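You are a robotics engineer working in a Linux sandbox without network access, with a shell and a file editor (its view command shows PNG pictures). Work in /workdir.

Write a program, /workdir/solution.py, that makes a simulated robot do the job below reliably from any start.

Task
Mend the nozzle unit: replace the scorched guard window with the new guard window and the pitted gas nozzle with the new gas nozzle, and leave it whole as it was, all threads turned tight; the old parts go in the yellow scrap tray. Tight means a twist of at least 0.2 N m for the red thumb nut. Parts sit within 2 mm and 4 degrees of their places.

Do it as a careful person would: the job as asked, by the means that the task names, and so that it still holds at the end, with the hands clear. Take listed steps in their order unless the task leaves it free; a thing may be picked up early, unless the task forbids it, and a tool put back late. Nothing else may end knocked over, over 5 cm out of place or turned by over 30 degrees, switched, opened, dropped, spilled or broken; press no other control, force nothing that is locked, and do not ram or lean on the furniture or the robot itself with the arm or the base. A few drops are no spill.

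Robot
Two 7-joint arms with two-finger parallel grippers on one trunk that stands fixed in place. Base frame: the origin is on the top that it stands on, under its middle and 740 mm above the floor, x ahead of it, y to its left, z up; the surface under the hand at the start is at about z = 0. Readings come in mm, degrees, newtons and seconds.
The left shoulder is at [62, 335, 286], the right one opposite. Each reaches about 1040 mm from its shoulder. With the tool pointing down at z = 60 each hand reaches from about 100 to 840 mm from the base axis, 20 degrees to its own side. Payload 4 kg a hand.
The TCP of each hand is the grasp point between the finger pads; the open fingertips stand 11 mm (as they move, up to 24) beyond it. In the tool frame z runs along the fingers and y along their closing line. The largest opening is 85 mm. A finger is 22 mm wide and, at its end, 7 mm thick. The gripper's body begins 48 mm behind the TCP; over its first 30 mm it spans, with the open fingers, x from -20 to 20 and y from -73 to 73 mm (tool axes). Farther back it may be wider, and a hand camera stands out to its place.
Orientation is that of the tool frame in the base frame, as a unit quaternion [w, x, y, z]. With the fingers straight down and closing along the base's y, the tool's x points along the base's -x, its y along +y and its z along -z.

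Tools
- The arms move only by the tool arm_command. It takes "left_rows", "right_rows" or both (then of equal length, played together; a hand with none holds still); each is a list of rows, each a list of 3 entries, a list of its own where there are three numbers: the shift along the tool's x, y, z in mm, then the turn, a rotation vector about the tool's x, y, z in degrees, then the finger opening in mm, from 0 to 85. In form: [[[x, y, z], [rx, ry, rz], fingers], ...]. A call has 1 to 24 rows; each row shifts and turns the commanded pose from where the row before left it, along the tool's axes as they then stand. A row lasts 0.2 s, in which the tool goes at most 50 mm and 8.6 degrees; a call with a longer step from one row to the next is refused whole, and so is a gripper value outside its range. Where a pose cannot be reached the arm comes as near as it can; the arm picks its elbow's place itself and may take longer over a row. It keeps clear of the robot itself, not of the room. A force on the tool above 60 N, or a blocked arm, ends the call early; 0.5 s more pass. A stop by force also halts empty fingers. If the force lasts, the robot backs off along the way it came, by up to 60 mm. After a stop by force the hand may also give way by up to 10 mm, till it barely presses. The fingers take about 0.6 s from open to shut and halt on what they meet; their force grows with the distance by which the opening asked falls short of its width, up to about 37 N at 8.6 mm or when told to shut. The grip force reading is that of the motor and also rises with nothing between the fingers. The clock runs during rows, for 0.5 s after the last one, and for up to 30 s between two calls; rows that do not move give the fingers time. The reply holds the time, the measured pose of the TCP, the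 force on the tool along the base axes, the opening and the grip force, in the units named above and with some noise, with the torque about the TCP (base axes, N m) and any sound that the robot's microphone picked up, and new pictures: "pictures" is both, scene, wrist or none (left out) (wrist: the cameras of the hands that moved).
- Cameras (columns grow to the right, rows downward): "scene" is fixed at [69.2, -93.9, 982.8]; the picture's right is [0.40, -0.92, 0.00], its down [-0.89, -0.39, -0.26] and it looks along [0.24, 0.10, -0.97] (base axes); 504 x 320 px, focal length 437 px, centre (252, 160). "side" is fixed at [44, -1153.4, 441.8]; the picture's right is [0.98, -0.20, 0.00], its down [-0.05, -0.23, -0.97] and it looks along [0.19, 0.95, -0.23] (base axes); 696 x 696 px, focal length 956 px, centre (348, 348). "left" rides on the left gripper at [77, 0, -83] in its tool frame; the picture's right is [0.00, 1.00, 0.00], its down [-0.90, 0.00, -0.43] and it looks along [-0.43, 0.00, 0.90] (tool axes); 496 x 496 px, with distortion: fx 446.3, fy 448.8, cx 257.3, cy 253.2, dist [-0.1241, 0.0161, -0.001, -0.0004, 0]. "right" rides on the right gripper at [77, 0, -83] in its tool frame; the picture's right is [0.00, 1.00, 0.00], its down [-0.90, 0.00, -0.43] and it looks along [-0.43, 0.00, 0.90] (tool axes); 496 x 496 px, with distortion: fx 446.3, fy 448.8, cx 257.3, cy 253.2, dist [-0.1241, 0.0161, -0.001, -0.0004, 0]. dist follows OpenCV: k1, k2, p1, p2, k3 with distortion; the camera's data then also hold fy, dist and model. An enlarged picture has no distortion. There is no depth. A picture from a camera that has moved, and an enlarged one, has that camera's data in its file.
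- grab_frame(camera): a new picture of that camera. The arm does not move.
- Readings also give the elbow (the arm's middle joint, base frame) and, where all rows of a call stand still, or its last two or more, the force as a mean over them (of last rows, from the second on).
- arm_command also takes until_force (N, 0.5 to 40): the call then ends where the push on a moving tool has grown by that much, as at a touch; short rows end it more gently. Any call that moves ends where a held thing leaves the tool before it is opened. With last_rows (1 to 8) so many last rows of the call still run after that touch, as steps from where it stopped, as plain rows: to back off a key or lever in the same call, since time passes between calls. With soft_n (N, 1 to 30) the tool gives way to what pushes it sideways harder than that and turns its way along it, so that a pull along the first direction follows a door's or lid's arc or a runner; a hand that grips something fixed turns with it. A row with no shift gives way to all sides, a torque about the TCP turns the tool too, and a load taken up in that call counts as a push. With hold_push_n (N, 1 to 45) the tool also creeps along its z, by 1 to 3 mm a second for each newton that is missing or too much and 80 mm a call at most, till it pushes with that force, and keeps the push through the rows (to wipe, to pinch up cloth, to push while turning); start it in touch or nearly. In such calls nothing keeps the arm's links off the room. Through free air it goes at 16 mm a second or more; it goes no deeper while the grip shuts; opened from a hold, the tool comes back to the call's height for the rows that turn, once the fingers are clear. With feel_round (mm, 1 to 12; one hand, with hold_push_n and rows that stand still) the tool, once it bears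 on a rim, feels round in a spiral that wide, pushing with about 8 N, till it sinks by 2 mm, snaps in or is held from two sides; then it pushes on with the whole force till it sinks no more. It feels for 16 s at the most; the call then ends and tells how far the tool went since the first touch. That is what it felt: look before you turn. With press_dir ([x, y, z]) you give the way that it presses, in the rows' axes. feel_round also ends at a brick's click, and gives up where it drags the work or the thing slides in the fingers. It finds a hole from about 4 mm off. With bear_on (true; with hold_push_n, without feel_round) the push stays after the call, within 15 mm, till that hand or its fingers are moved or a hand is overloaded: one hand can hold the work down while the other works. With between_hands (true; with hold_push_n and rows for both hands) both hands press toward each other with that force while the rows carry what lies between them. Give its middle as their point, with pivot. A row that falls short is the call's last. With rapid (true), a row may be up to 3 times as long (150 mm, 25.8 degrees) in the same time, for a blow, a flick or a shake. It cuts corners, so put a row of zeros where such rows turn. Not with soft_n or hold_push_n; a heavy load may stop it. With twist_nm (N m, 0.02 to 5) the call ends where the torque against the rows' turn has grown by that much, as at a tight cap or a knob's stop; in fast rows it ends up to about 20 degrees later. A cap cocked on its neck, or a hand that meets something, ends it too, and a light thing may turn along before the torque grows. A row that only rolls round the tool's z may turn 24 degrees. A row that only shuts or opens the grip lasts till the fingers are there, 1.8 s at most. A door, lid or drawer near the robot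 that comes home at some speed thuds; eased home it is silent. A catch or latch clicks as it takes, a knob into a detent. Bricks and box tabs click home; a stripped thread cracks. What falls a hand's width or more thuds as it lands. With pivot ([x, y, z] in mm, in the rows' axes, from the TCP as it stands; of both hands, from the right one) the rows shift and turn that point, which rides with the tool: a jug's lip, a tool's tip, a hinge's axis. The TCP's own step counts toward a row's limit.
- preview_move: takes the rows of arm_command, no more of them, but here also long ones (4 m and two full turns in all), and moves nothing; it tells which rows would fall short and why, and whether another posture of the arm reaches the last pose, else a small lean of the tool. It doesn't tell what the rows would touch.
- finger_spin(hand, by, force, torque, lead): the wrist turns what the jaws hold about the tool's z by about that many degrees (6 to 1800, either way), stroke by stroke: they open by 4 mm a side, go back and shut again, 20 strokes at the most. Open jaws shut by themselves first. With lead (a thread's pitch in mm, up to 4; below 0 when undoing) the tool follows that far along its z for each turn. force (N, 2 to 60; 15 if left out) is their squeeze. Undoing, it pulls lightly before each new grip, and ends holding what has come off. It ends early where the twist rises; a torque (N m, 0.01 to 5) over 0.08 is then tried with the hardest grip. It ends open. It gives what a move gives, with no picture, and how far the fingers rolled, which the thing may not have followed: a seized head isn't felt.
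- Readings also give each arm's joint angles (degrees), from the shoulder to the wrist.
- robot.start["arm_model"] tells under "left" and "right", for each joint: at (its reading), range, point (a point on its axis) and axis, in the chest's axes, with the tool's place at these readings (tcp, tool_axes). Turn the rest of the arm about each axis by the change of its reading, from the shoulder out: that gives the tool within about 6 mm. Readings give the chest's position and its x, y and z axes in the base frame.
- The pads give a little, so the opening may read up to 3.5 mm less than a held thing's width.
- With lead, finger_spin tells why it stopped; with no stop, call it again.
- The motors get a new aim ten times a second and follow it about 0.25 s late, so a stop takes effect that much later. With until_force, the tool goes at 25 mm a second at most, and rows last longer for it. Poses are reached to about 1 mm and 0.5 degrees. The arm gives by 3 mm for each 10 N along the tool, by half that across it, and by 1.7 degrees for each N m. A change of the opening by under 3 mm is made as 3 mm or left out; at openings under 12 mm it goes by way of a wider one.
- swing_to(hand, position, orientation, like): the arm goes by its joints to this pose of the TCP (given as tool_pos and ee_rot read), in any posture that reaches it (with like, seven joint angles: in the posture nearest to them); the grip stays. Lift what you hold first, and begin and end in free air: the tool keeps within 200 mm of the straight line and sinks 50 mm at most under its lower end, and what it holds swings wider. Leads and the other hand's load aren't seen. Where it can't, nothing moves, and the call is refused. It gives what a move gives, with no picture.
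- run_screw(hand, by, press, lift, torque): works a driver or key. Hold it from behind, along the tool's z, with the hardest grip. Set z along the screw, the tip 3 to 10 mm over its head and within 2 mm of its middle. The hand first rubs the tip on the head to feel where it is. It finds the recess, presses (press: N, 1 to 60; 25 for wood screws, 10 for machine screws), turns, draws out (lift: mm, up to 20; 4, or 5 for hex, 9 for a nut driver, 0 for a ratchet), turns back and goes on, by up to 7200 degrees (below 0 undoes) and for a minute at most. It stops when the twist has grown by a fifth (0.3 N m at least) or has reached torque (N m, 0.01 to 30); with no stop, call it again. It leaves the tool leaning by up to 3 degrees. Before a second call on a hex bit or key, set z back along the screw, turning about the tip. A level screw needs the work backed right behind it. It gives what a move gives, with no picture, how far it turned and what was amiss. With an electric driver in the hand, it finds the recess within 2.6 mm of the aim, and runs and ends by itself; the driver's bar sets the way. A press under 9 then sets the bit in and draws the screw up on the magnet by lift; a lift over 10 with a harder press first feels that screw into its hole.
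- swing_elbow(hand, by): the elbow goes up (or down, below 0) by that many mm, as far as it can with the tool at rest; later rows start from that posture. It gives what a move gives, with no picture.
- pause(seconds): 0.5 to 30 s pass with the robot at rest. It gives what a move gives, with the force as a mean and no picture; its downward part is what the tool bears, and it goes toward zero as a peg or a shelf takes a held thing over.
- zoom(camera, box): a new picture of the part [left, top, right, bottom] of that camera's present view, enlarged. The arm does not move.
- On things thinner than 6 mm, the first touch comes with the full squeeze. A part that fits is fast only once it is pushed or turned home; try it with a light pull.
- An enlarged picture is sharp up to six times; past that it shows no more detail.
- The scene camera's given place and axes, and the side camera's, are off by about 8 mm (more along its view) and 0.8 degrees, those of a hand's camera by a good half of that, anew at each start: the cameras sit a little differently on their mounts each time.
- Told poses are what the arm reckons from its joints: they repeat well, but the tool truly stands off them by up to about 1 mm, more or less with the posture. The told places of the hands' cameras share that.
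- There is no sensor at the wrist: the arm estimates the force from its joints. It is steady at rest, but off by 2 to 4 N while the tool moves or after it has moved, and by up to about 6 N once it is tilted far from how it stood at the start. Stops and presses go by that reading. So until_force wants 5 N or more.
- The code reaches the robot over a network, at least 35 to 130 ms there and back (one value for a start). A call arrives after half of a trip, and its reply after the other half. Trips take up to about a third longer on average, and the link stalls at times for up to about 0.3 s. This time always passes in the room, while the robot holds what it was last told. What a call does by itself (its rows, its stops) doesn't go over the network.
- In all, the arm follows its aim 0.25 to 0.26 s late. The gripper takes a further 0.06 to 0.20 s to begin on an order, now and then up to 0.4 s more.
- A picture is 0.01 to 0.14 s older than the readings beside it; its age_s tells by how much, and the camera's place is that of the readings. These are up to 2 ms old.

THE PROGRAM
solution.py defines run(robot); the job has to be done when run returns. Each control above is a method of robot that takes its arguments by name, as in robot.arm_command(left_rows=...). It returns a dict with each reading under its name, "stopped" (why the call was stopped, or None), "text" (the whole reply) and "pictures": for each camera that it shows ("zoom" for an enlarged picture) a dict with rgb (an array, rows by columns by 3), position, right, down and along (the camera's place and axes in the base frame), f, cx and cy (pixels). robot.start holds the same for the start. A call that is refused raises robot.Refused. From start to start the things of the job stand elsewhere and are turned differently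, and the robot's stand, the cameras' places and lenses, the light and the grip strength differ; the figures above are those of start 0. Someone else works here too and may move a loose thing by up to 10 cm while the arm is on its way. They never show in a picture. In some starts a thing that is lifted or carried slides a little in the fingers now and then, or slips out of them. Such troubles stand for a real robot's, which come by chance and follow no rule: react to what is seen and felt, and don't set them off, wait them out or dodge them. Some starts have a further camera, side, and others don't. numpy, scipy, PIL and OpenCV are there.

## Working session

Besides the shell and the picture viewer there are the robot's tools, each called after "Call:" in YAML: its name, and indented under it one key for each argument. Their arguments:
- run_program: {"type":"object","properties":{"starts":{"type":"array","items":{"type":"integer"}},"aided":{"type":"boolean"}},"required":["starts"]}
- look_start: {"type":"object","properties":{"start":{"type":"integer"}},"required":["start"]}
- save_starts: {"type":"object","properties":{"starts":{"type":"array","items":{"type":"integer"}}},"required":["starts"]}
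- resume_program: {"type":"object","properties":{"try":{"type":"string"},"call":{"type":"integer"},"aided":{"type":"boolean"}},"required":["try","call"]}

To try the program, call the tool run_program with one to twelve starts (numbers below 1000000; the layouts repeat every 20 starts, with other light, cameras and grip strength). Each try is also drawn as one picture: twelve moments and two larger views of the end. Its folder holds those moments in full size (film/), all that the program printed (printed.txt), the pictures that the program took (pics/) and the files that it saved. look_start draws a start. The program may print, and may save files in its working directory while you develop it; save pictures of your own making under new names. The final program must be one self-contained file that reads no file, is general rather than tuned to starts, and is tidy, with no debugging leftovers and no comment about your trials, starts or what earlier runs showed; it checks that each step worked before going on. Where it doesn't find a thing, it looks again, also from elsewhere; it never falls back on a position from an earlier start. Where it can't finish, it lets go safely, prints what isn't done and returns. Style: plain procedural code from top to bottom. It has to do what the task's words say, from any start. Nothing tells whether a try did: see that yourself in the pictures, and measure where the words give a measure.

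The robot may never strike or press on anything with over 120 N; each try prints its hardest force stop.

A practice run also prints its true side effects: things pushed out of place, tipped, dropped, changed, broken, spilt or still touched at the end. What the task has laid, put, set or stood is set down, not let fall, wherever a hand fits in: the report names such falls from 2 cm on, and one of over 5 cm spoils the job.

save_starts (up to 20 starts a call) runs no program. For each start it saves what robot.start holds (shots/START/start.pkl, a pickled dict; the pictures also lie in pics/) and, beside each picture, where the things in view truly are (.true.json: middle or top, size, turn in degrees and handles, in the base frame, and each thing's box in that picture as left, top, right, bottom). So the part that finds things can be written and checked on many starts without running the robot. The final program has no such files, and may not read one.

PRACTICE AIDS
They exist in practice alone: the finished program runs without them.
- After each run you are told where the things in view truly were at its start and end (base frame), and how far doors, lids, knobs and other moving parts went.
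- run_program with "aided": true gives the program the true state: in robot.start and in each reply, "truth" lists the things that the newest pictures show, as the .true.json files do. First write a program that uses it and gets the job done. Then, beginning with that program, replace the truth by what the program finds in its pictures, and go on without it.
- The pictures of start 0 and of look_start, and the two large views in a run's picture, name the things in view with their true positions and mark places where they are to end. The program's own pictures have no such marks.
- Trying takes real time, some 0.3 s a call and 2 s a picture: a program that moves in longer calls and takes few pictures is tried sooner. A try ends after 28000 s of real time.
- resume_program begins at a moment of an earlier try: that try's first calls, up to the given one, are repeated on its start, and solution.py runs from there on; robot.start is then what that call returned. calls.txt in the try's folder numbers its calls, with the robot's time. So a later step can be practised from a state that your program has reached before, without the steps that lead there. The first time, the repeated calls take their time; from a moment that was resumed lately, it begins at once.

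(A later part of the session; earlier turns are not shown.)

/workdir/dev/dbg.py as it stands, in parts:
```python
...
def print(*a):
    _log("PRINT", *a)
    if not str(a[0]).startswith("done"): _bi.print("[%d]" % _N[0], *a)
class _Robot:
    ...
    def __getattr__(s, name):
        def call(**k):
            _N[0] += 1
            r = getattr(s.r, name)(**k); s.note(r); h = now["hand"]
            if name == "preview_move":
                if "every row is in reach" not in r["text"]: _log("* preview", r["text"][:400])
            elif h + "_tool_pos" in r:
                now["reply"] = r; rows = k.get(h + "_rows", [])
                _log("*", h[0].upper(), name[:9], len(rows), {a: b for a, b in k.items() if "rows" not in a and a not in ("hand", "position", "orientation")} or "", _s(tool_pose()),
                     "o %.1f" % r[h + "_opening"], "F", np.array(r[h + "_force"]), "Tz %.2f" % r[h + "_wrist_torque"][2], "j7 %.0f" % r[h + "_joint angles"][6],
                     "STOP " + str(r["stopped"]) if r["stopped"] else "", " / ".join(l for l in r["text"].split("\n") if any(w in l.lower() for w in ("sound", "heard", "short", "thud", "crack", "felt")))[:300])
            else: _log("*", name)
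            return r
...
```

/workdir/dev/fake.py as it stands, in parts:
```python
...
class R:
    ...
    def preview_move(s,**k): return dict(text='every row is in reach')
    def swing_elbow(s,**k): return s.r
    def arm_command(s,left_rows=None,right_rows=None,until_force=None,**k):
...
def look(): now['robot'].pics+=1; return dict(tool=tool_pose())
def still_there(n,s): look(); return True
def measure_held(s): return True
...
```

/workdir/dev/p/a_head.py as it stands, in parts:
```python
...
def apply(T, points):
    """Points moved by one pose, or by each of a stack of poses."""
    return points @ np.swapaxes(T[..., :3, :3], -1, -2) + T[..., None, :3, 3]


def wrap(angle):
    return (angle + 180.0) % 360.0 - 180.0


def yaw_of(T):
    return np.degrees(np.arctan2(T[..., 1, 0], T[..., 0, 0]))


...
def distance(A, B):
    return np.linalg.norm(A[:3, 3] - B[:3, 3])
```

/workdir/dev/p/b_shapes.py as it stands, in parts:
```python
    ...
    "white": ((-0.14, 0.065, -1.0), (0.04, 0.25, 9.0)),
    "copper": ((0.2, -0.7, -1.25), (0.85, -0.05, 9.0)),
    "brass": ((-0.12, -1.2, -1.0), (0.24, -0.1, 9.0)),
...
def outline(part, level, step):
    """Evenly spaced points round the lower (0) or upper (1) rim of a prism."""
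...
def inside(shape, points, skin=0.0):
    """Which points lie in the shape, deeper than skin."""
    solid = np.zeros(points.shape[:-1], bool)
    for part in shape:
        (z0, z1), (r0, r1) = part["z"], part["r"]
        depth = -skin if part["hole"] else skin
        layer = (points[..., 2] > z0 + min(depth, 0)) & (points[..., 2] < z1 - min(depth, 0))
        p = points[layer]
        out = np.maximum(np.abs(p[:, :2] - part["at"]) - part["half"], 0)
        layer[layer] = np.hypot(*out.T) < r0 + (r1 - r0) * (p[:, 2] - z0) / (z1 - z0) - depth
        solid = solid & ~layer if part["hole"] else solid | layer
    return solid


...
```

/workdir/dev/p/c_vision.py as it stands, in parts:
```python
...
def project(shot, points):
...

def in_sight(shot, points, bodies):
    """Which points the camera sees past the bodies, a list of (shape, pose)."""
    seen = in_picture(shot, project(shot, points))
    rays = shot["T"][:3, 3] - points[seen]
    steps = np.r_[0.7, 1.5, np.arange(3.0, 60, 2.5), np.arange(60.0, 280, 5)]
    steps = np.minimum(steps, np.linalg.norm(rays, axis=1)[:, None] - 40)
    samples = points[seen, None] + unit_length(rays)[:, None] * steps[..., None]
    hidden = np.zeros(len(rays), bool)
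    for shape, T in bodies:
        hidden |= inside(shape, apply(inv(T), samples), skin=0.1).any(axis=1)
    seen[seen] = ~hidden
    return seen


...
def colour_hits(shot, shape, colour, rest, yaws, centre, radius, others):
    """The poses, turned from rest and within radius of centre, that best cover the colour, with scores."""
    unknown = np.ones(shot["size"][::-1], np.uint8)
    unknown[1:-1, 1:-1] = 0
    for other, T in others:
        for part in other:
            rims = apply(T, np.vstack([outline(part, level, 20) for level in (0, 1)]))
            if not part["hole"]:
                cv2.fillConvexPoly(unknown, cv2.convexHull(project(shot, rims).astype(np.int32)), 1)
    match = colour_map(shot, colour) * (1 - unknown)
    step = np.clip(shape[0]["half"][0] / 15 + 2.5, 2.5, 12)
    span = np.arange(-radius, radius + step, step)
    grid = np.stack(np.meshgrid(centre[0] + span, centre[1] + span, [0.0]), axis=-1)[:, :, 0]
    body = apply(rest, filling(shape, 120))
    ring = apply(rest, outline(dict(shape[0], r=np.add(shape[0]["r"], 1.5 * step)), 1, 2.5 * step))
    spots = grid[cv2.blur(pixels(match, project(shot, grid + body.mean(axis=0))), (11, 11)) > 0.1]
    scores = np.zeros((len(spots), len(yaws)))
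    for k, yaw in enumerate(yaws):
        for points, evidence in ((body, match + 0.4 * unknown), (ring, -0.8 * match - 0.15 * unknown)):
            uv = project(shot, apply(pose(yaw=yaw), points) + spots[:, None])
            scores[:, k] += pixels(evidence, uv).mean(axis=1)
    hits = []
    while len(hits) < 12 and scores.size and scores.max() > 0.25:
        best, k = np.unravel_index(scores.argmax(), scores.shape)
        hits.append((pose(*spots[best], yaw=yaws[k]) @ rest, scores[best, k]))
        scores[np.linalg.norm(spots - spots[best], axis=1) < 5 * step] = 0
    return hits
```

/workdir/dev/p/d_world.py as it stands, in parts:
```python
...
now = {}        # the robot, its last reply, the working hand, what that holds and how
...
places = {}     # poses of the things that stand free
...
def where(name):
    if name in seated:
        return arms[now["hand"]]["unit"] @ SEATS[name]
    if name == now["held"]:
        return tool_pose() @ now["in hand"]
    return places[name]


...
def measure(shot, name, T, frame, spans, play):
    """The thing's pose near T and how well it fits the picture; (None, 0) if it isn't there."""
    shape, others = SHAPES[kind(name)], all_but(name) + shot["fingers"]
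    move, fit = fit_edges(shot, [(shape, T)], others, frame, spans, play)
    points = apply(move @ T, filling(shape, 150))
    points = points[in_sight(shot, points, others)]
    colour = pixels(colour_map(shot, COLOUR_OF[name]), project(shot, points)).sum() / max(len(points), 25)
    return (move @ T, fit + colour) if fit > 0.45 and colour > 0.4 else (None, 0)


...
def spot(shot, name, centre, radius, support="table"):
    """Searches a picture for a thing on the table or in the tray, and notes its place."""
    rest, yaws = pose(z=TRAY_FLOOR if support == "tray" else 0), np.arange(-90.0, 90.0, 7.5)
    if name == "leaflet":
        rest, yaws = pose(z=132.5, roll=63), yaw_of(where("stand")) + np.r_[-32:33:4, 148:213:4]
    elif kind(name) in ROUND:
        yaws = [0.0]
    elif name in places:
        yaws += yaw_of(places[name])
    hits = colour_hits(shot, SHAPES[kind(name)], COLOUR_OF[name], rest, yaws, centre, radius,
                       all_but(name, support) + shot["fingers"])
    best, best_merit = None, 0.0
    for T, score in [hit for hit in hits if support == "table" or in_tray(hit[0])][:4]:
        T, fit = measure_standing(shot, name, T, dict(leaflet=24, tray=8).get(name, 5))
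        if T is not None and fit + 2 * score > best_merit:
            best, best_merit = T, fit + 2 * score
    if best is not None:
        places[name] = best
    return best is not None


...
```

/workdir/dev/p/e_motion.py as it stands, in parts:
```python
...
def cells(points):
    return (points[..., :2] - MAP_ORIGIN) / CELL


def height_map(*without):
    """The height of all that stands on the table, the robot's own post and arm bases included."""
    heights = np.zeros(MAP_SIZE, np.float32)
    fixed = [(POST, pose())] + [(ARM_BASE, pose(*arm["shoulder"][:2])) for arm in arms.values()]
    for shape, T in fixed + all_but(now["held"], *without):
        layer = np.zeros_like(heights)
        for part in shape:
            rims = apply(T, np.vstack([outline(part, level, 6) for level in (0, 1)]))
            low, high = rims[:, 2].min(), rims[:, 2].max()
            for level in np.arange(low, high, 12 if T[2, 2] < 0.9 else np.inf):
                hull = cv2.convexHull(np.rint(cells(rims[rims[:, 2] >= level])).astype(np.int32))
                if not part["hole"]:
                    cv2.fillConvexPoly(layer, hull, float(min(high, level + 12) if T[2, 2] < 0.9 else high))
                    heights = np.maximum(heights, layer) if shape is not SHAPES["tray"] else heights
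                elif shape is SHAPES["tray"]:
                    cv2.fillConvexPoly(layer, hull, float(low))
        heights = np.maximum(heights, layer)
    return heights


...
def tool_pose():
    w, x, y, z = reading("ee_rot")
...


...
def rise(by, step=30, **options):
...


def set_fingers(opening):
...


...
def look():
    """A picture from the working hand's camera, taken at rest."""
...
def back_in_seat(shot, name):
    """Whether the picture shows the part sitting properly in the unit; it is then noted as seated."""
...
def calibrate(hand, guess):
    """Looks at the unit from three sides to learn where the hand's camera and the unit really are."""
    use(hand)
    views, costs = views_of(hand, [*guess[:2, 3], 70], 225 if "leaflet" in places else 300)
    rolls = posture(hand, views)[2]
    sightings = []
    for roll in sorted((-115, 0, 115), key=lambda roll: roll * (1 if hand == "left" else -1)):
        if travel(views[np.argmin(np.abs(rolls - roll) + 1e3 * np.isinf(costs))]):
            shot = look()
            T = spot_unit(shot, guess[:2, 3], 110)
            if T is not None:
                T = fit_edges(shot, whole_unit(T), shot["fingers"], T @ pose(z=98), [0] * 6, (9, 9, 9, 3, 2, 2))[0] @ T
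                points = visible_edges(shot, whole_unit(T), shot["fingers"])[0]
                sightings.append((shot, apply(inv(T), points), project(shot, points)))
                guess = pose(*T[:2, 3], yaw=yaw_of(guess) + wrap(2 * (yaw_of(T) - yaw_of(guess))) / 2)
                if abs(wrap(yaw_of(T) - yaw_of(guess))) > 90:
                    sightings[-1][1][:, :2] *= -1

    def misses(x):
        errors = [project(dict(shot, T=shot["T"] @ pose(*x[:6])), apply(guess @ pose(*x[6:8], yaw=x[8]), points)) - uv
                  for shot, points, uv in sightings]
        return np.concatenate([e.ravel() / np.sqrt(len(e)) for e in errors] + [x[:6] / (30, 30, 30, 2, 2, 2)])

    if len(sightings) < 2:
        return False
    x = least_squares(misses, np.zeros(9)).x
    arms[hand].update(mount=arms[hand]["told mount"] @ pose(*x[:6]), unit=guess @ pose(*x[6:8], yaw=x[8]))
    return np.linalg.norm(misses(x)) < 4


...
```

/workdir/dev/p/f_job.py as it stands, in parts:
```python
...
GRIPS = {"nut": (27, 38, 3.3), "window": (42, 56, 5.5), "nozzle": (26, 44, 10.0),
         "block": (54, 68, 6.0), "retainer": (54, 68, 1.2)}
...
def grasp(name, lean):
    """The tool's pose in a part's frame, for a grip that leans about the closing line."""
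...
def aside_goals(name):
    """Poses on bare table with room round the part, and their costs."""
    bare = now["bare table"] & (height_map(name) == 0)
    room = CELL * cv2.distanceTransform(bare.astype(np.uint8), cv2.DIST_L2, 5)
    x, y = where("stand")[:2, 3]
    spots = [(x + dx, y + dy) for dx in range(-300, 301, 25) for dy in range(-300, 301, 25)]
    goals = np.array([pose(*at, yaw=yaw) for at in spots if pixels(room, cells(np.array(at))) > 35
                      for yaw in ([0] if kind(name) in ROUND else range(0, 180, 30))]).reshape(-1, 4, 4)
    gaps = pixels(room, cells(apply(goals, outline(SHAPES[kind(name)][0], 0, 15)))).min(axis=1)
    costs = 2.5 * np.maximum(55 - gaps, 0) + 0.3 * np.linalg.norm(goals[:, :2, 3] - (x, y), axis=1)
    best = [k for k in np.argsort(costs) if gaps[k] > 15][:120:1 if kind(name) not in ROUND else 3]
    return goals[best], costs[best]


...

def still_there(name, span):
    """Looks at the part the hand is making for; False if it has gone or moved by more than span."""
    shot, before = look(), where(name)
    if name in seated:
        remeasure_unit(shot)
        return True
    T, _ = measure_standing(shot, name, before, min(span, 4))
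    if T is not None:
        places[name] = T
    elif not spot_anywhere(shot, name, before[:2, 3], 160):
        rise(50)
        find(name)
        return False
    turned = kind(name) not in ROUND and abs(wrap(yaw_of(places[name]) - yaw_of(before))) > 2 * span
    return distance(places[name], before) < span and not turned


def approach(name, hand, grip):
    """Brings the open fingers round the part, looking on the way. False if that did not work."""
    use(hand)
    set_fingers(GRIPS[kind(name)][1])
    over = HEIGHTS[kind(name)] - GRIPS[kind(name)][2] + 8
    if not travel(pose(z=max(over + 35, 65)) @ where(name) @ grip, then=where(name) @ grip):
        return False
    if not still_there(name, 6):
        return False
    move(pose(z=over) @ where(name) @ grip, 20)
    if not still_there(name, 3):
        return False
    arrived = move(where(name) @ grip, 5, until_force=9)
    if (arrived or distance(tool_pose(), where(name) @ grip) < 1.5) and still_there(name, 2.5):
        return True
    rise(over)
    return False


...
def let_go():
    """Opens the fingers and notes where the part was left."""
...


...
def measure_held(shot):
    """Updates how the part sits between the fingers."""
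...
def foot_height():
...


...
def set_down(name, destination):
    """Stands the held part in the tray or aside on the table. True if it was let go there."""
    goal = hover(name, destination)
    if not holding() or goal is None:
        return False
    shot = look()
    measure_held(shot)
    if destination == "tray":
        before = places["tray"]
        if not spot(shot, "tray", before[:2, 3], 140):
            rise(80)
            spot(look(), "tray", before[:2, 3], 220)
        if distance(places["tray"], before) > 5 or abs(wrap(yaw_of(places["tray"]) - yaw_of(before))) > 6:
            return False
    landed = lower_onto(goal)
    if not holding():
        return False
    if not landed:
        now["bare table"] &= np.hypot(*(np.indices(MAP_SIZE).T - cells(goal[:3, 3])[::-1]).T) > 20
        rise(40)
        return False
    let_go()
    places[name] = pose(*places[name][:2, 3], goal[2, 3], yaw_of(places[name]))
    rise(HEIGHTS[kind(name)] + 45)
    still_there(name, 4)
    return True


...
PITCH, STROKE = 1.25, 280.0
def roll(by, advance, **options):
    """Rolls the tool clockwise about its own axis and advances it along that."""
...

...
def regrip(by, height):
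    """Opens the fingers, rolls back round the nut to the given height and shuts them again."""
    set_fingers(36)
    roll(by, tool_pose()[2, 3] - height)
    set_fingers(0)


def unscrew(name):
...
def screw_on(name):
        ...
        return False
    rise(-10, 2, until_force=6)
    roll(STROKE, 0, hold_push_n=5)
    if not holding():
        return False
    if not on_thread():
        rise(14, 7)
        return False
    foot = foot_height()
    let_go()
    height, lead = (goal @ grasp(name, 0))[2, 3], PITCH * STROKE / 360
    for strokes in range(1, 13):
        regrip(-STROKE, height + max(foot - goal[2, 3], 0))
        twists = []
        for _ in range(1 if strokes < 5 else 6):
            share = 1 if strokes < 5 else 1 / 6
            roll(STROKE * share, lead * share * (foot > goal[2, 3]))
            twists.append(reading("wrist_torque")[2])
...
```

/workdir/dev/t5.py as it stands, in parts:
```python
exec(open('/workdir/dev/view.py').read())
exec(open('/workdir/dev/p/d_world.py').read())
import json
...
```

```bash
cd /workdir && for s in 100 140 60 180; do grep -B4 "spun" runs/006_start$s/out.txt | cut -c1-230 | tail -5; done; grep -h -B2 spun runs/006_start*/out.txt | grep TEXT | cut -c1-200
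```

```text
   nut [285.0, -72.0, 106.0] -159.0 0
[grip 35] t=565.0 r p=[285.3 -73.  121. ] e=[ 0.3 -1.   0. ] hd=113.3 F=[1.6, 0.0, 0.2] Tz=0.14 op=34.7 ff=0.3 j7=43.6 
   TEXT: fingers rolled: 11.0 | strokes: 2 | stopped: the twist at the wrist rose to the torque asked for
   nut [285.0, -72.0, 106.0] -174.0 0
[spun] t=577.1 r p=[285.2 -73.1 120.9] e=[0. 0. 0.] hd=91.7 F=[0.1, -0.1, -0.7] Tz=0.04 op=40.7 ff=0.0 j7=26.1 STOP
   nut [285.0, -72.0, 106.0] -75.0 0
[grip 35] t=513.1 r p=[284.8 -71.8 122.4] e=[ 1.9  0.2 -0.2] hd=173.2 F=[-0.2, 0.6, -0.4] Tz=-0.04 op=35.7 ff=0.1 j7=63.3 
   TEXT: fingers rolled: 17.0 | strokes: 2 | stopped: the twist at the wrist rose to the torque asked for
   nut [285.0, -72.0, 106.0] -90.0 0
[spun] t=525.8 r p=[284.6 -71.9 122.1] e=[0. 0. 0.] hd=152.7 F=[-0.1, 0.0, -1.0] Tz=-0.01 op=41.1 ff=0.1 j7=46.5 STOP
   nut [285.0, -72.0, 106.0] 121.0 0
[grip 35] t=558.0 r p=[284.2 -72.7 122.3] e=[-0.8 -0.7 -0.1] hd=34.4 F=[-0.8, -1.1, -1.1] Tz=-0.13 op=34.8 ff=0.2 j7=4.3 
   TEXT: fingers rolled: 2.0 | strokes: 2 | stopped: the twist at the wrist rose to the torque asked for
   nut [285.0, -72.0, 106.0] 111.0 0
[spun] t=570.1 r p=[284.1 -72.1 122.3] e=[0. 0. 0.] hd=17.5 F=[2.5, -0.9, 0.1] Tz=-0.14 op=41.1 ff=0.1 j7=-10.9 STOP
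[back] t=550.8 r p=[285.5 -69.8 121.9] e=[ 0.5   2.2  -1.84] hd=-164.7 F=[-1.1, 1.1, -0.6] Tz=0.02 op=35.5 ff=0.0 j7=83.4 
[grip 35] t=551.5 r p=[285.2 -70.  121.8] e=[ 0.2   2.   -1.94] hd=-164.8 F=[-0.9, 1.1, 0.0] Tz=0.03 op=35.5 ff=0.0 j7=83.2 
   TEXT: fingers rolled: 540.0 | strokes: 7
   nut [285.0, -72.0, 106.0] -89.0 0
[spun] t=609.8 r p=[282.6 -71.8 122.1] e=[0. 0. 0.] hd=4.2 F=[-1.4, 2.3, -0.9] Tz=-0.09 op=41.3 ff=0.0 j7=-52.4 
   TEXT: fingers rolled: 43.0 | strokes: 2 | stopped: the twist at the wrist rose to the torque asked for
   TEXT: fingers rolled: 11.0 | strokes: 2 | stopped: the twist at the wrist rose to the torque asked for
   TEXT: fingers rolled: 66.0 | strokes: 3 | stopped: the twist at the wrist rose to the torque asked for
   TEXT: fingers rolled: 313.0 | strokes: 5 | stopped: the twist at the wrist rose to the torque asked for
   TEXT: fingers rolled: 38.0 | strokes: 2 | stopped: the twist at the wrist rose to the torque asked for
   TEXT: fingers rolled: 17.0 | strokes: 2 | stopped: the twist at the wrist rose to the torque asked for
   TEXT: fingers rolled: 13.0 | strokes: 3 | stopped: the twist at the wrist rose to the torque asked for
   TEXT: fingers rolled: 453.0 | strokes: 10 | stopped: the twist at the wrist rose to the torque asked for
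   TEXT: fingers rolled: 430.0 | strokes: 6
   TEXT: fingers rolled: 540.0 | strokes: 7
   TEXT: fingers rolled: 32.0 | strokes: 2 | stopped: the twist at the wrist rose to the torque asked for
   TEXT: fingers rolled: 272.0 | strokes: 4 | stopped: the twist at the wrist rose to the torque asked for
   TEXT: fingers rolled: 540.0 | strokes: 5
   TEXT: fingers rolled: 540.0 | strokes: 4
   TEXT: fingers rolled: 540.0 | strokes: 4
   TEXT: fingers rolled: 540.0 | strokes: 5
   TEXT: fingers rolled: 540.0 | strokes: 4
   TEXT: fingers rolled: 502.0 | strokes: 6 | stopped: the twist at the wrist rose to the torque asked for
   TEXT: fingers rolled: 328.0 | strokes: 4 | stopped: the twist at the wrist rose to the torque asked for
   TEXT: heard: thud | fingers rolled: 310.0 | strokes: 2 | stopped: the grip shut on nothing
   TEXT: fingers rolled: 272.0 | strokes: 5 | stopped: the twist at the wrist rose to the torque asked for
   TEXT: fingers rolled: 2.0 | strokes: 2 | stopped: the twist at the wrist rose to the torque asked for
   TEXT: fingers rolled: 2.0 | strokes: 2 | stopped: the twist at the wrist rose to the torque asked for
   TEXT: fingers rolled: 21.0 | strokes: 2 | stopped: the twist at the wrist rose to the torque asked for
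```

```bash
cd /workdir && python3 - <<'E'
def sub(p,pairs):
    s=open(p).read()
    for a,b in pairs:
        assert s.count(a)==1,(p,a,s.count(a)); s=s.replace(a,b)
    open(p,'w').write(s)
sub('dev/p/b_shapes.py',[('"copper": ((0.2, -0.7, -1.25), (0.85, -0.05, 9.0))','"copper": ((0.2, -0.7, -1.25), (0.85, 0.12, 9.0))')])
sub('dev/p/d_world.py',[('''    return (move @ T, fit + colour) if fit > 0.45 and colour > 0.4 else (None, 0)''',
'''    return (move @ T, fit + colour) if fit > 0.45 and colour > (0.1 if fit > 0.85 else 0.4) else (None, 0)'''),
('yaws += yaw_of(places[name])','yaws = yaws + yaw_of(places[name])')])
s=open('dev/p/e_motion.py').read()
a=s.index('        for part in shape:\n            rims = apply(T, np.vstack([outline(part, level, 6)'); b=s.index('        heights = np.maximum(heights, layer)\n    return heights')
s=s[:a]+'''        for part in sorted(shape, key=lambda part: part["z"][1]):
            rims = apply(T, np.vstack([outline(part, level, 6) for level in (0, 1)]))
            low, high = rims[:, 2].min(), rims[:, 2].max()
            if not part["hole"]:
                for level in np.arange(low, high, 12):
                    fill(layer, cells(rims[rims[:, 2] >= level]), min(high, level + 12))
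            elif any(part["half"]):
                fill(layer, cells(rims), low)
'''+s[b:]
open('dev/p/e_motion.py','w').write(s)
sub('dev/p/c_vision.py',[('''def in_sight(''','''def fill(image, uv, value):
    cv2.fillConvexPoly(image, cv2.convexHull(np.rint(uv).astype(np.int32)), float(value))


def in_sight('''),('cv2.fillConvexPoly(unknown, cv2.convexHull(project(shot, rims).astype(np.int32)), 1)','fill(unknown, project(shot, rims), 1)')])
s=open('dev/p/f_job.py').read()
a=s.index('    foot = foot_height()\n    let_go()'); b=s.index('    rise(50)\n    if not back_in_seat(look(), name):')
s=s[:a]+'''    left = foot_height() - goal[2, 3]
    let_go()
    height, lead = (goal @ grasp(name, 0))[2, 3], PITCH * STROKE / 360
    for _ in range(7):
        regrip(-STROKE, height + max(left, 0))
        roll(STROKE, np.clip(left, 0, lead))
        left -= lead
    for _ in range(4):
        set_fingers(GRIPS["nut"][1])
        roll(-STROKE / 2, tool_pose()[2, 3] - height - 1) if _ == 0 else rise(height + 1 - tool_pose()[2, 3])
        now["reply"] = now["robot"].finger_spin(hand=now["hand"], by=300, force=30, torque=0.3, lead=PITCH)
        if "twist" in (now["reply"]["stopped"] or ""):
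            break
    else:
        print(f"the {name} is not felt to be tight")
'''+s[b:]
open('dev/p/f_job.py','w').write(s)
sub('dev/p/f_job.py',[('''    roll(by, tool_pose()[2, 3] - height)
    set_fingers(0)''','''    roll(by, tool_pose()[2, 3] - height)
    if abs(tool_pose()[2, 3] - height) > 1.5:
        rise(height - tool_pose()[2, 3])
    set_fingers(0)'''),
('''    shot = look()
    measure_held(shot)
    if destination == "tray":
        before = places["tray"]
        if not spot(shot, "tray", before[:2, 3], 140):
            rise(80)
            spot(look(), "tray", before[:2, 3], 220)
        if distance(places["tray"], before) > 5 or abs(wrap(yaw_of(places["tray"]) - yaw_of(before))) > 6:
            return False
''','''    shot = look()
    measure_held(shot)
    if destination == "tray" and not still_there(shot, "tray", 9):
        return set_down(name, destination)
'''),
('def still_there(name, span):','def still_there(shot, name, span):'),('''    shot, before = look(), where(name)
''','''    before = where(name)
'''),('min(span, 4))','span if name == "tray" else min(span, 4))'),
('still_there(name, 6)','still_there(look(), name, 6)'),('still_there(name, 3)','still_there(look(), name, 3)'),('still_there(name, 2.5)','still_there(look(), name, 2.5)'),('still_there(name, 4)','still_there(look(), name, 4)'),
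('tray=66','tray=100'),
('''0.3 * np.linalg.norm(goals[:, :2, 3] - (x, y), axis=1)
''','''0.3 * np.linalg.norm(goals[:, :2, 3] - (x, y), axis=1)
    costs += 0.4 * np.maximum(160 - goals[:, 0, 3], 0)
''')])
sub('dev/dbg.py',[('''"j7 %.0f" % r[h + "_joint angles"][6],''','''"j7 %.0f" % r[h + "_joint angles"][6], "el %.0f,%.0f,%.0f" % tuple(r[h + "_elbow"]),'''),('"felt")','"felt", "rolled")')])
sub('dev/fake.py',[('def still_there(n,s): look(); return True','def still_there(sh,n,s): return True'),('    def swing_elbow(','    def finger_spin(s,**k): return dict(s.r,stopped="twist")\n    def swing_elbow(')])
E
python3 dev/fake.py 0 4 2>&1 | cut -c1-700; python3 dev/build.py dbg.py
```

```text
0 t=522 calls=264 pics=60 cpu=4 firstnut R -82/0>160,55 160 | seconnut R -91/0>185,130 160 | retainer R 90/0>210,255 30 | old nzle L -60/0>277,-199 -98 | blockock L -90/-0>160,-70 -90 | old wdow L -90/-0>257,-259 -108 | new wdow L -126/-0>285,-20 -120 | blockock L -90/-0>285,-20 -90 | new nzle L -88/-0>285,-20 -80 | retainer R 30/0>285,-20 90 | firstnut R 80/0>285,32 -82 | seconnut R 60/0>285,-72 -91
4 t=501 calls=259 pics=60 cpu=4 firstnut R -87/0>185,30 140 | seconnut R -97/0>235,105 160 | retainer R 90/-0>285,230 60 | old nzle R 60/15>302,-321 67 | blockock R 90/15>160,-120 60 | old wdow R 80/15>294,-257 87 | new wdow R 49/0>335,-20 50 | blockock R 60/15>335,-20 90 | new nzle R 86/0>335,-20 80 | retainer R 60/0>335,-20 90 | firstnut R 90/0>335,32 -87 | seconnut R 60/0>335,-72 -97
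1296 lines
```

Call:
run_program:
  starts: [4,5,6,7,8,9,10,11,12,13,14,16]
  aided: true

```text
start 4: the program ran to its end; ended at 429 s after 244 calls; force stops 0; side effects: pitted nozzle is still touched; picture: runs/010_start4/film.png
truly, at the start (base frame, mm): new guard window middle [345.0, 113.0, 7.0], turned -11.0 degrees; cross jet block middle [335.0, -20.0, 79.0], turned -90.0 degrees; new gas nozzle middle [150.0, 144.0, 24.0], turned 16.0 degrees; nozzle retainer middle [335.0, -20.0, 95.0], turned -90.0 degrees; red thumb nut middle [335.0, 32.0, 106.0], turned -90.0 degrees; red thumb nut middle [335.0, -72.0, 106.0], turned -90.0 degrees; pitted gas nozzle middle [335.0, -20.0, 110.0], turned -90.0 degrees; yellow scrap tray top [298.0, -289.0, 4.0], turned -83.0 degrees; nozzle unit leaflet middle [610.0, -67.0, 133.0], turned -98.0 degrees; yellow scrap tray middle [298.0, -289.0, 15.0], turned -83.0 degrees
truly, at the end (base frame, mm): new guard window middle [345.0, 113.0, 7.0], turned -11.0 degrees; cross jet block middle [335.0, -20.0, 79.0], turned -90.0 degrees; new gas nozzle middle [150.0, 144.0, 24.0], turned 16.0 degrees; nozzle retainer middle [435.0, 180.0, 3.0], turned -60.0 degrees; red thumb nut middle [261.0, 154.0, 8.0], turned 36.0 degrees; red thumb nut middle [209.0, 55.0, 8.0], turned 46.0 degrees; scorched guard window middle [335.0, -20.0, 69.0], turned -90.0 degrees; pitted gas nozzle middle [162.0, -653.0, 354.0], turned 140.0 degrees; yellow scrap tray top [298.0, -289.0, 4.0], turned -83.0 degrees
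[235] stopped: the old nozzle could not be put where it belongs
[235] not done: old nozzle to tray, block to aside, old window to tray, new window to unit, block to unit, new nozzle to unit, retainer to unit, first nut to unit, second nut to unit
t=429 calls=244 cpu=19

start 5: the program ran to its end; ended at 36 s after 24 calls; force stops 0; side effects: none; picture: runs/010_start5/film.png
truly, at the start (base frame, mm): new guard window middle [335.0, 150.0, 7.0], turned 33.0 degrees; cross jet block middle [285.0, 30.0, 79.0], turned -90.0 degrees; new gas nozzle middle [291.0, 226.0, 24.0], turned -91.0 degrees; nozzle retainer middle [285.0, 30.0, 95.0], turned -90.0 degrees; red thumb nut middle [285.0, 82.0, 106.0], turned -90.0 degrees; red thumb nut middle [285.0, -22.0, 106.0], turned -90.0 degrees; pitted gas nozzle middle [285.0, 30.0, 110.0], turned -90.0 degrees; yellow scrap tray top [157.0, -138.0, 4.0], turned -96.0 degrees; nozzle unit leaflet middle [541.0, 145.0, 133.0], turned -92.0 degrees; yellow scrap tray middle [157.0, -138.0, 15.0], turned -96.0 degrees
truly, at the end (base frame, mm): new guard window middle [335.0, 150.0, 7.0], turned 33.0 degrees; cross jet block middle [285.0, 30.0, 79.0], turned -90.0 degrees; new gas nozzle middle [291.0, 226.0, 24.0], turned -91.0 degrees; nozzle retainer middle [285.0, 30.0, 95.0], turned -90.0 degrees; red thumb nut middle [285.0, 82.0, 106.0], turned -90.0 degrees; red thumb nut middle [285.0, -22.0, 106.0], turned -90.0 degrees; pitted gas nozzle middle [285.0, 30.0, 110.0], turned -90.0 degrees; yellow scrap tray top [157.0, -138.0, 4.0], turned -96.0 degrees
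[21] stopped: the left hand's camera gives no clear view of the unit
[21] not done: first nut to aside, second nut to aside, retainer to aside, old nozzle to tray, block to aside, old window to tray, new window to unit, block to unit, new nozzle to unit, retainer to unit, first nut to unit, second nut to unit
t=36 calls=24 cpu=3

start 6: the program ran to its end; ended at 631 s after 367 calls; force stops 0; side effects: none; picture: runs/010_start6/film.png
truly, at the start (base frame, mm): new guard window middle [256.0, 34.0, 7.0], turned -14.0 degrees; cross jet block middle [335.0, -70.0, 79.0], turned -90.0 degrees; new gas nozzle middle [343.0, 127.0, 24.0], turned -34.0 degrees; nozzle retainer middle [335.0, -70.0, 95.0], turned -90.0 degrees; red thumb nut middle [335.0, -18.0, 106.0], turned -90.0 degrees; red thumb nut middle [335.0, -122.0, 106.0], turned -90.0 degrees; pitted gas nozzle middle [335.0, -70.0, 110.0], turned -90.0 degrees; yellow scrap tray top [316.0, -293.0, 4.0], turned -94.0 degrees; nozzle unit leaflet middle [628.0, -173.0, 133.0], turned -92.0 degrees; yellow scrap tray middle [316.0, -293.0, 15.0], turned -94.0 degrees
truly, at the end (base frame, mm): new guard window middle [256.0, 34.0, 7.0], turned -14.0 degrees; cross jet block middle [186.0, -95.0, 13.0], turned -90.0 degrees; new gas nozzle middle [343.0, 127.0, 24.0], turned -34.0 degrees; nozzle retainer middle [185.0, 131.0, 3.0], turned -120.0 degrees; red thumb nut middle [460.0, 29.0, 8.0], turned 23.0 degrees; red thumb nut middle [460.0, -195.0, 8.0], turned -7.0 degrees; scorched guard window middle [316.0, -321.0, 11.0], turned -114.0 degrees; pitted gas nozzle middle [318.0, -258.0, 28.0], turned -74.0 degrees; yellow scrap tray top [316.0, -293.0, 4.0],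 turned -94.0 degrees
[366] stopped: the new window could not be put where it belongs
[366] not done: new window to unit, block to unit, new nozzle to unit, retainer to unit, first nut to unit, second nut to unit
t=631 calls=367 cpu=35

start 7: the program ran to its end; ended at 617 s after 348 calls; force stops 0; side effects: ribbed bracket leaflet was pushed out of place; picture: runs/010_start7/film.png
truly, at the start (base frame, mm): new guard window middle [191.0, -124.0, 7.0], turned 13.0 degrees; cross jet block middle [185.0, 30.0, 79.0], turned -90.0 degrees; new gas nozzle middle [177.0, 260.0, 24.0], turned -86.0 degrees; nozzle retainer middle [185.0, 30.0, 95.0], turned -90.0 degrees; red thumb nut middle [185.0, 82.0, 106.0], turned -90.0 degrees; red thumb nut middle [185.0, -22.0, 106.0], turned -90.0 degrees; pitted gas nozzle middle [185.0, 30.0, 110.0], turned -90.0 degrees; yellow scrap tray top [252.0, -277.0, 4.0], turned -57.0 degrees; nozzle unit leaflet middle [396.0, 117.0, 133.0], turned -75.0 degrees; yellow scrap tray middle [252.0, -277.0, 15.0], turned -57.0 degrees
truly, at the end (base frame, mm): new guard window middle [191.0, -124.0, 7.0], turned 13.0 degrees; cross jet block middle [86.0, -145.0, 13.0], turned -90.0 degrees; new gas nozzle middle [177.0, 260.0, 24.0], turned -86.0 degrees; nozzle retainer middle [435.0, -195.0, 3.0], turned 180.0 degrees; red thumb nut middle [286.0, -97.0, 8.0], turned -36.0 degrees; red thumb nut middle [162.0, 179.0, 8.0], turned 3.0 degrees; scorched guard window middle [270.0, -305.0, 11.0], turned -57.0 degrees; pitted gas nozzle middle [231.0, -251.0, 28.0], turned -97.0 degrees; yellow scrap tray top [253.0, -277.0, 4.0], turned -57.0 degrees
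[347] stopped: the new window could not be put where it belongs
[347] not done: new window to unit, block to unit, new nozzle to unit, retainer to unit, first nut to unit, second nut to unit
t=617 calls=348 cpu=36

start 8: the program ran to its end; ended at 850 s after 473 calls; force stops 0; side effects: none; picture: runs/010_start8/film.png
truly, at the start (base frame, mm): new guard window middle [430.0, 274.0, 7.0], turned 99.0 degrees; cross jet block middle [335.0, -20.0, 79.0], turned -90.0 degrees; new gas nozzle middle [421.0, 190.0, 24.0], turned -23.0 degrees; nozzle retainer middle [335.0, -20.0, 95.0], turned -90.0 degrees; red thumb nut middle [335.0, 32.0, 106.0], turned -90.0 degrees; red thumb nut middle [335.0, -72.0, 106.0], turned -90.0 degrees; pitted gas nozzle middle [335.0, -20.0, 110.0], turned -90.0 degrees; yellow scrap tray top [380.0, -331.0, 4.0], turned -72.0 degrees; nozzle unit leaflet middle [599.0, -123.0, 133.0], turned -88.0 degrees; yellow scrap tray middle [380.0, -331.0, 15.0], turned -72.0 degrees
truly, at the end (base frame, mm): new guard window middle [335.0, -20.0, 69.0], turned 47.0 degrees; cross jet block middle [335.0, -20.0, 79.0], turned -90.0 degrees; new gas nozzle middle [335.0, -19.0, 110.0], turned -23.0 degrees; nozzle retainer middle [335.0, -19.0, 95.0], turned -90.0 degrees; red thumb nut middle [335.0, 32.0, 106.0], turned -14.0 degrees; red thumb nut middle [335.0, -72.0, 106.0], turned -14.0 degrees; scorched guard window middle [370.0, -301.0, 11.0], turned -71.0 degrees; pitted gas nozzle middle [389.0, -363.0, 28.0], turned -71.0 degrees; yellow scrap tray top [380.0, -331.0, 4.0], turned -72.0 degrees
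[344] the retainer slipped out of the fingers
t=850 calls=473 cpu=30

start 9: the program ran to its end; ended at 420 s after 229 calls; force stops 0; side effects: none; picture: runs/010_start9/film.png
truly, at the start (base frame, mm): new guard window middle [386.0, 108.0, 7.0], turned 110.0 degrees; cross jet block middle [285.0, 130.0, 79.0], turned -90.0 degrees; new gas nozzle middle [207.0, 133.0, 24.0], turned 128.0 degrees; nozzle retainer middle [285.0, 130.0, 95.0], turned -90.0 degrees; red thumb nut middle [285.0, 182.0, 106.0], turned -90.0 degrees; red thumb nut middle [285.0, 78.0, 106.0], turned -90.0 degrees; pitted gas nozzle middle [285.0, 130.0, 110.0], turned -90.0 degrees; yellow scrap tray top [219.0, -173.0, 4.0], turned -89.0 degrees; nozzle unit leaflet middle [550.0, 196.0, 133.0], turned -91.0 degrees
truly, at the end (base frame, mm): new guard window middle [386.0, 108.0, 7.0], turned 110.0 degrees; cross jet block middle [410.0, -120.0, 13.0], turned -120.0 degrees; new gas nozzle middle [207.0, 133.0, 24.0], turned 128.0 degrees; nozzle retainer middle [186.0, 255.0, 3.0], turned -150.0 degrees; red thumb nut middle [335.0, -20.0, 8.0], turned -58.0 degrees; red thumb nut middle [159.0, 56.0, 8.0], turned 28.0 degrees; scorched guard window middle [220.0, -205.0, 11.0], turned -69.0 degrees; pitted gas nozzle middle [218.0, -139.0, 28.0], turned -108.0 degrees; yellow scrap tray top [219.0, -173.0, 4.0], turned -89.0 degrees
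[228] stopped: neither hand has room to grip the new window
[228] not done: new window to unit, block to unit, new nozzle to unit, retainer to unit, first nut to unit, second nut to unit
t=420 calls=229 cpu=20

start 10: the program ran to its end; ended at 753 s after 391 calls; force stops 0; side effects: none; picture: runs/010_start10/film.png
truly, at the start (base frame, mm): new guard window middle [346.0, 202.0, 7.0], turned 69.0 degrees; cross jet block middle [335.0, -20.0, 79.0], turned -90.0 degrees; new gas nozzle middle [266.0, 267.0, 24.0], turned 83.0 degrees; nozzle retainer middle [335.0, -20.0, 95.0], turned -90.0 degrees; red thumb nut middle [335.0, 32.0, 106.0], turned -90.0 degrees; red thumb nut middle [335.0, -72.0, 106.0], turned -90.0 degrees; pitted gas nozzle middle [335.0, -20.0, 110.0], turned -90.0 degrees; yellow scrap tray top [289.0, -261.0, 4.0], turned -102.0 degrees; nozzle unit leaflet middle [569.0, -115.0, 133.0], turned -104.0 degrees; yellow scrap tray middle [289.0, -261.0, 15.0], turned -102.0 degrees
truly, at the end (base frame, mm): new guard window middle [335.0, -20.0, 69.0], turned 69.0 degrees; cross jet block middle [335.0, -20.0, 79.0], turned -90.0 degrees; new gas nozzle middle [335.0, -20.0, 110.0], turned 82.0 degrees; nozzle retainer middle [335.0, -20.0, 95.0], turned -90.0 degrees; red thumb nut middle [335.0, 32.0, 106.0], turned 28.0 degrees; red thumb nut middle [335.0, -72.0, 106.0], turned -22.0 degrees; scorched guard window middle [282.0, -291.0, 11.0], turned -102.0 degrees; pitted gas nozzle middle [292.0, -222.0, 28.0], turned -61.0 degrees; yellow scrap tray top [289.0, -261.0, 4.0], turned -102.0 degrees
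t=753 calls=391 cpu=23

start 11: the program ran to its end; ended at 812 s after 404 calls; force stops 0; side effects: none; picture: runs/010_start11/film.png
truly, at the start (base frame, mm): new guard window middle [340.0, 134.0, 7.0], turned -92.0 degrees; cross jet block middle [335.0, -20.0, 79.0], turned -90.0 degrees; new gas nozzle middle [278.0, 182.0, 24.0], turned 93.0 degrees; nozzle retainer middle [335.0, -20.0, 95.0], turned -90.0 degrees; red thumb nut middle [335.0, 32.0, 106.0], turned -90.0 degrees; red thumb nut middle [335.0, -72.0, 106.0], turned -90.0 degrees; pitted gas nozzle middle [335.0, -20.0, 110.0], turned -90.0 degrees; yellow scrap tray top [216.0, -263.0, 4.0], turned -112.0 degrees; nozzle unit leaflet middle [535.0, -113.0, 133.0], turned -93.0 degrees; yellow scrap tray middle [216.0, -263.0, 15.0], turned -112.0 degrees
truly, at the end (base frame, mm): new guard window middle [335.0, -20.0, 69.0], turned -92.0 degrees; cross jet block middle [335.0, -20.0, 79.0], turned -90.0 degrees; new gas nozzle middle [335.0, -20.0, 110.0], turned 93.0 degrees; nozzle retainer middle [335.0, -20.0, 95.0], turned -90.0 degrees; red thumb nut middle [335.0, 32.0, 106.0], turned -4.0 degrees; red thumb nut middle [335.0, -72.0, 106.0], turned -26.0 degrees; scorched guard window middle [205.0, -294.0, 11.0], turned -132.0 degrees; pitted gas nozzle middle [228.0, -233.0, 28.0], turned -132.0 degrees; yellow scrap tray top [216.0, -263.0, 4.0], turned -112.0 degrees
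t=812 calls=404 cpu=26

start 12: the program ran to its end; ended at 815 s after 432 calls; force stops 0; side effects: none; picture: runs/010_start12/film.png
truly, at the start (base frame, mm): new guard window middle [304.0, 87.0, 7.0], turned 147.0 degrees; cross jet block middle [335.0, -20.0, 79.0], turned -90.0 degrees; new gas nozzle middle [267.0, 271.0, 24.0], turned 33.0 degrees; nozzle retainer middle [335.0, -20.0, 95.0], turned -90.0 degrees; red thumb nut middle [335.0, 32.0, 106.0], turned -90.0 degrees; red thumb nut middle [335.0, -72.0, 106.0], turned -90.0 degrees; pitted gas nozzle middle [335.0, -20.0, 110.0], turned -90.0 degrees; yellow scrap tray top [237.0, -243.0, 4.0], turned -61.0 degrees; nozzle unit leaflet middle [593.0, -17.0, 133.0], turned -82.0 degrees; yellow scrap tray middle [237.0, -243.0, 15.0], turned -61.0 degrees
truly, at the end (base frame, mm): new guard window middle [335.0, -20.0, 69.0], turned 147.0 degrees; cross jet block middle [335.0, -20.0, 79.0], turned -90.0 degrees; new gas nozzle middle [335.0, -20.0, 110.0], turned 13.0 degrees; nozzle retainer middle [335.0, -20.0, 95.0], turned -90.0 degrees; red thumb nut middle [335.0, 32.0, 106.0], turned -20.0 degrees; red thumb nut middle [335.0, -72.0, 106.0], turned -27.0 degrees; scorched guard window middle [252.0, -271.0, 11.0], turned -101.0 degrees; pitted gas nozzle middle [220.0, -214.0, 28.0], turned -95.0 degrees; yellow scrap tray top [237.0, -243.0, 4.0], turned -61.0 degrees
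t=814 calls=432 cpu=25

start 13: the program ran to its end; ended at 720 s after 391 calls; force stops 0; side effects: none; picture: runs/010_start13/film.png
truly, at the start (base frame, mm): new guard window middle [373.0, 220.0, 7.0], turned -35.0 degrees; cross jet block middle [335.0, -20.0, 79.0], turned -90.0 degrees; new gas nozzle middle [176.0, 5.0, 24.0], turned 25.0 degrees; nozzle retainer middle [335.0, -20.0, 95.0], turned -90.0 degrees; red thumb nut middle [335.0, 32.0, 106.0], turned -90.0 degrees; red thumb nut middle [335.0, -72.0, 106.0], turned -90.0 degrees; pitted gas nozzle middle [335.0, -20.0, 110.0], turned -90.0 degrees; yellow scrap tray top [311.0, -257.0, 4.0], turned -78.0 degrees; nozzle unit leaflet middle [564.0, -130.0, 133.0], turned -91.0 degrees; yellow scrap tray middle [311.0, -257.0, 15.0], turned -78.0 degrees
truly, at the end (base frame, mm): new guard window middle [335.0, -20.0, 69.0], turned -35.0 degrees; cross jet block middle [335.0, -20.0, 79.0], turned -90.0 degrees; new gas nozzle middle [336.0, -20.0, 110.0], turned 25.0 degrees; nozzle retainer middle [335.0, -20.0, 95.0], turned -90.0 degrees; red thumb nut middle [335.0, 32.0, 106.0], turned -38.0 degrees; red thumb nut middle [335.0, -72.0, 106.0], turned 21.0 degrees; scorched guard window middle [318.0, -287.0, 11.0], turned -98.0 degrees; pitted gas nozzle middle [305.0, -225.0, 28.0], turned -58.0 degrees; yellow scrap tray top [311.0, -257.0, 4.0], turned -78.0 degrees
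t=720 calls=391 cpu=26

start 14: the program ran to its end; ended at 810 s after 410 calls; force stops 0; side effects: none; picture: runs/010_start14/film.png
truly, at the start (base frame, mm): new guard window middle [263.0, 293.0, 7.0], turned -178.0 degrees; cross jet block middle [285.0, -20.0, 79.0], turned -90.0 degrees; new gas nozzle middle [161.0, -17.0, 24.0], turned -37.0 degrees; nozzle retainer middle [285.0, -20.0, 95.0], turned -90.0 degrees; red thumb nut middle [285.0, 32.0, 106.0], turned -90.0 degrees; red thumb nut middle [285.0, -72.0, 106.0], turned -90.0 degrees; pitted gas nozzle middle [285.0, -20.0, 110.0], turned -90.0 degrees; yellow scrap tray top [421.0, -304.0, 4.0], turned -127.0 degrees; nozzle unit leaflet middle [489.0, 86.0, 133.0], turned -72.0 degrees; yellow scrap tray middle [421.0, -304.0, 15.0], turned -127.0 degrees
truly, at the end (base frame, mm): new guard window middle [285.0, -20.0, 69.0], turned -177.0 degrees; cross jet block middle [285.0, -20.0, 79.0], turned -90.0 degrees; new gas nozzle middle [285.0, -20.0, 110.0], turned -26.0 degrees; nozzle retainer middle [285.0, -20.0, 95.0], turned -90.0 degrees; red thumb nut middle [285.0, 32.0, 106.0], turned 98.0 degrees; red thumb nut middle [285.0, -72.0, 106.0], turned -14.0 degrees; scorched guard window middle [404.0, -327.0, 11.0], turned -87.0 degrees; pitted gas nozzle middle [446.0, -283.0, 28.0], turned -87.0 degrees; yellow scrap tray top [421.0, -304.0, 4.0], turned -127.0 degrees
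t=810 calls=410 cpu=25

start 16: the program ran to its end; ended at 530 s after 301 calls; force stops 0; side effects: pitted nozzle was dropped, not set down; picture: runs/010_start16/film.png
truly, at the start (base frame, mm): new guard window middle [120.0, -1.0, 7.0], turned -2.0 degrees; cross jet block middle [235.0, -120.0, 79.0], turned -90.0 degrees; new gas nozzle middle [130.0, 112.0, 24.0], turned 63.0 degrees; nozzle retainer middle [235.0, -120.0, 95.0], turned -90.0 degrees; red thumb nut middle [235.0, -68.0, 106.0], turned -90.0 degrees; red thumb nut middle [235.0, -172.0, 106.0], turned -90.0 degrees; pitted gas nozzle middle [235.0, -120.0, 110.0], turned -90.0 degrees; yellow scrap tray top [215.0, -416.0, 4.0], turned -76.0 degrees; nozzle unit leaflet middle [430.0, -103.0, 133.0], turned -86.0 degrees; bracket leaflet middle [841.0, -120.0, 133.0], turned 90.0 degrees; yellow scrap tray middle [215.0, -416.0, 15.0], turned -76.0 degrees
truly, at the end (base frame, mm): new guard window middle [120.0, -1.0, 7.0], turned -2.0 degrees; cross jet block middle [235.0, -120.0, 79.0], turned -90.0 degrees; new gas nozzle middle [130.0, 112.0, 24.0], turned 63.0 degrees; nozzle retainer middle [110.0, -145.0, 3.0], turned -90.0 degrees; red thumb nut middle [235.0, 131.0, 8.0], turned 34.0 degrees; red thumb nut middle [235.0, 30.0, 8.0], turned 27.0 degrees; scorched guard window middle [235.0, -120.0, 69.0], turned -90.0 degrees; pitted gas nozzle middle [195.0, -245.0, 13.0], turned -108.0 degrees; yellow scrap tray top [215.0, -416.0, 4.0], turned -76.0 degrees; yellow scrap tray middle [215.0, -416.0, 15.0], turned -76.0 degrees
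[173] the old nozzle slipped out of the fingers
[297] stopped: the old nozzle could not be put where it belongs
[297] not done: old nozzle to tray, block to aside, old window to tray, new window to unit, block to unit, new nozzle to unit, retainer to unit, first nut to unit, second nut to unit
t=530 calls=301 cpu=27
```

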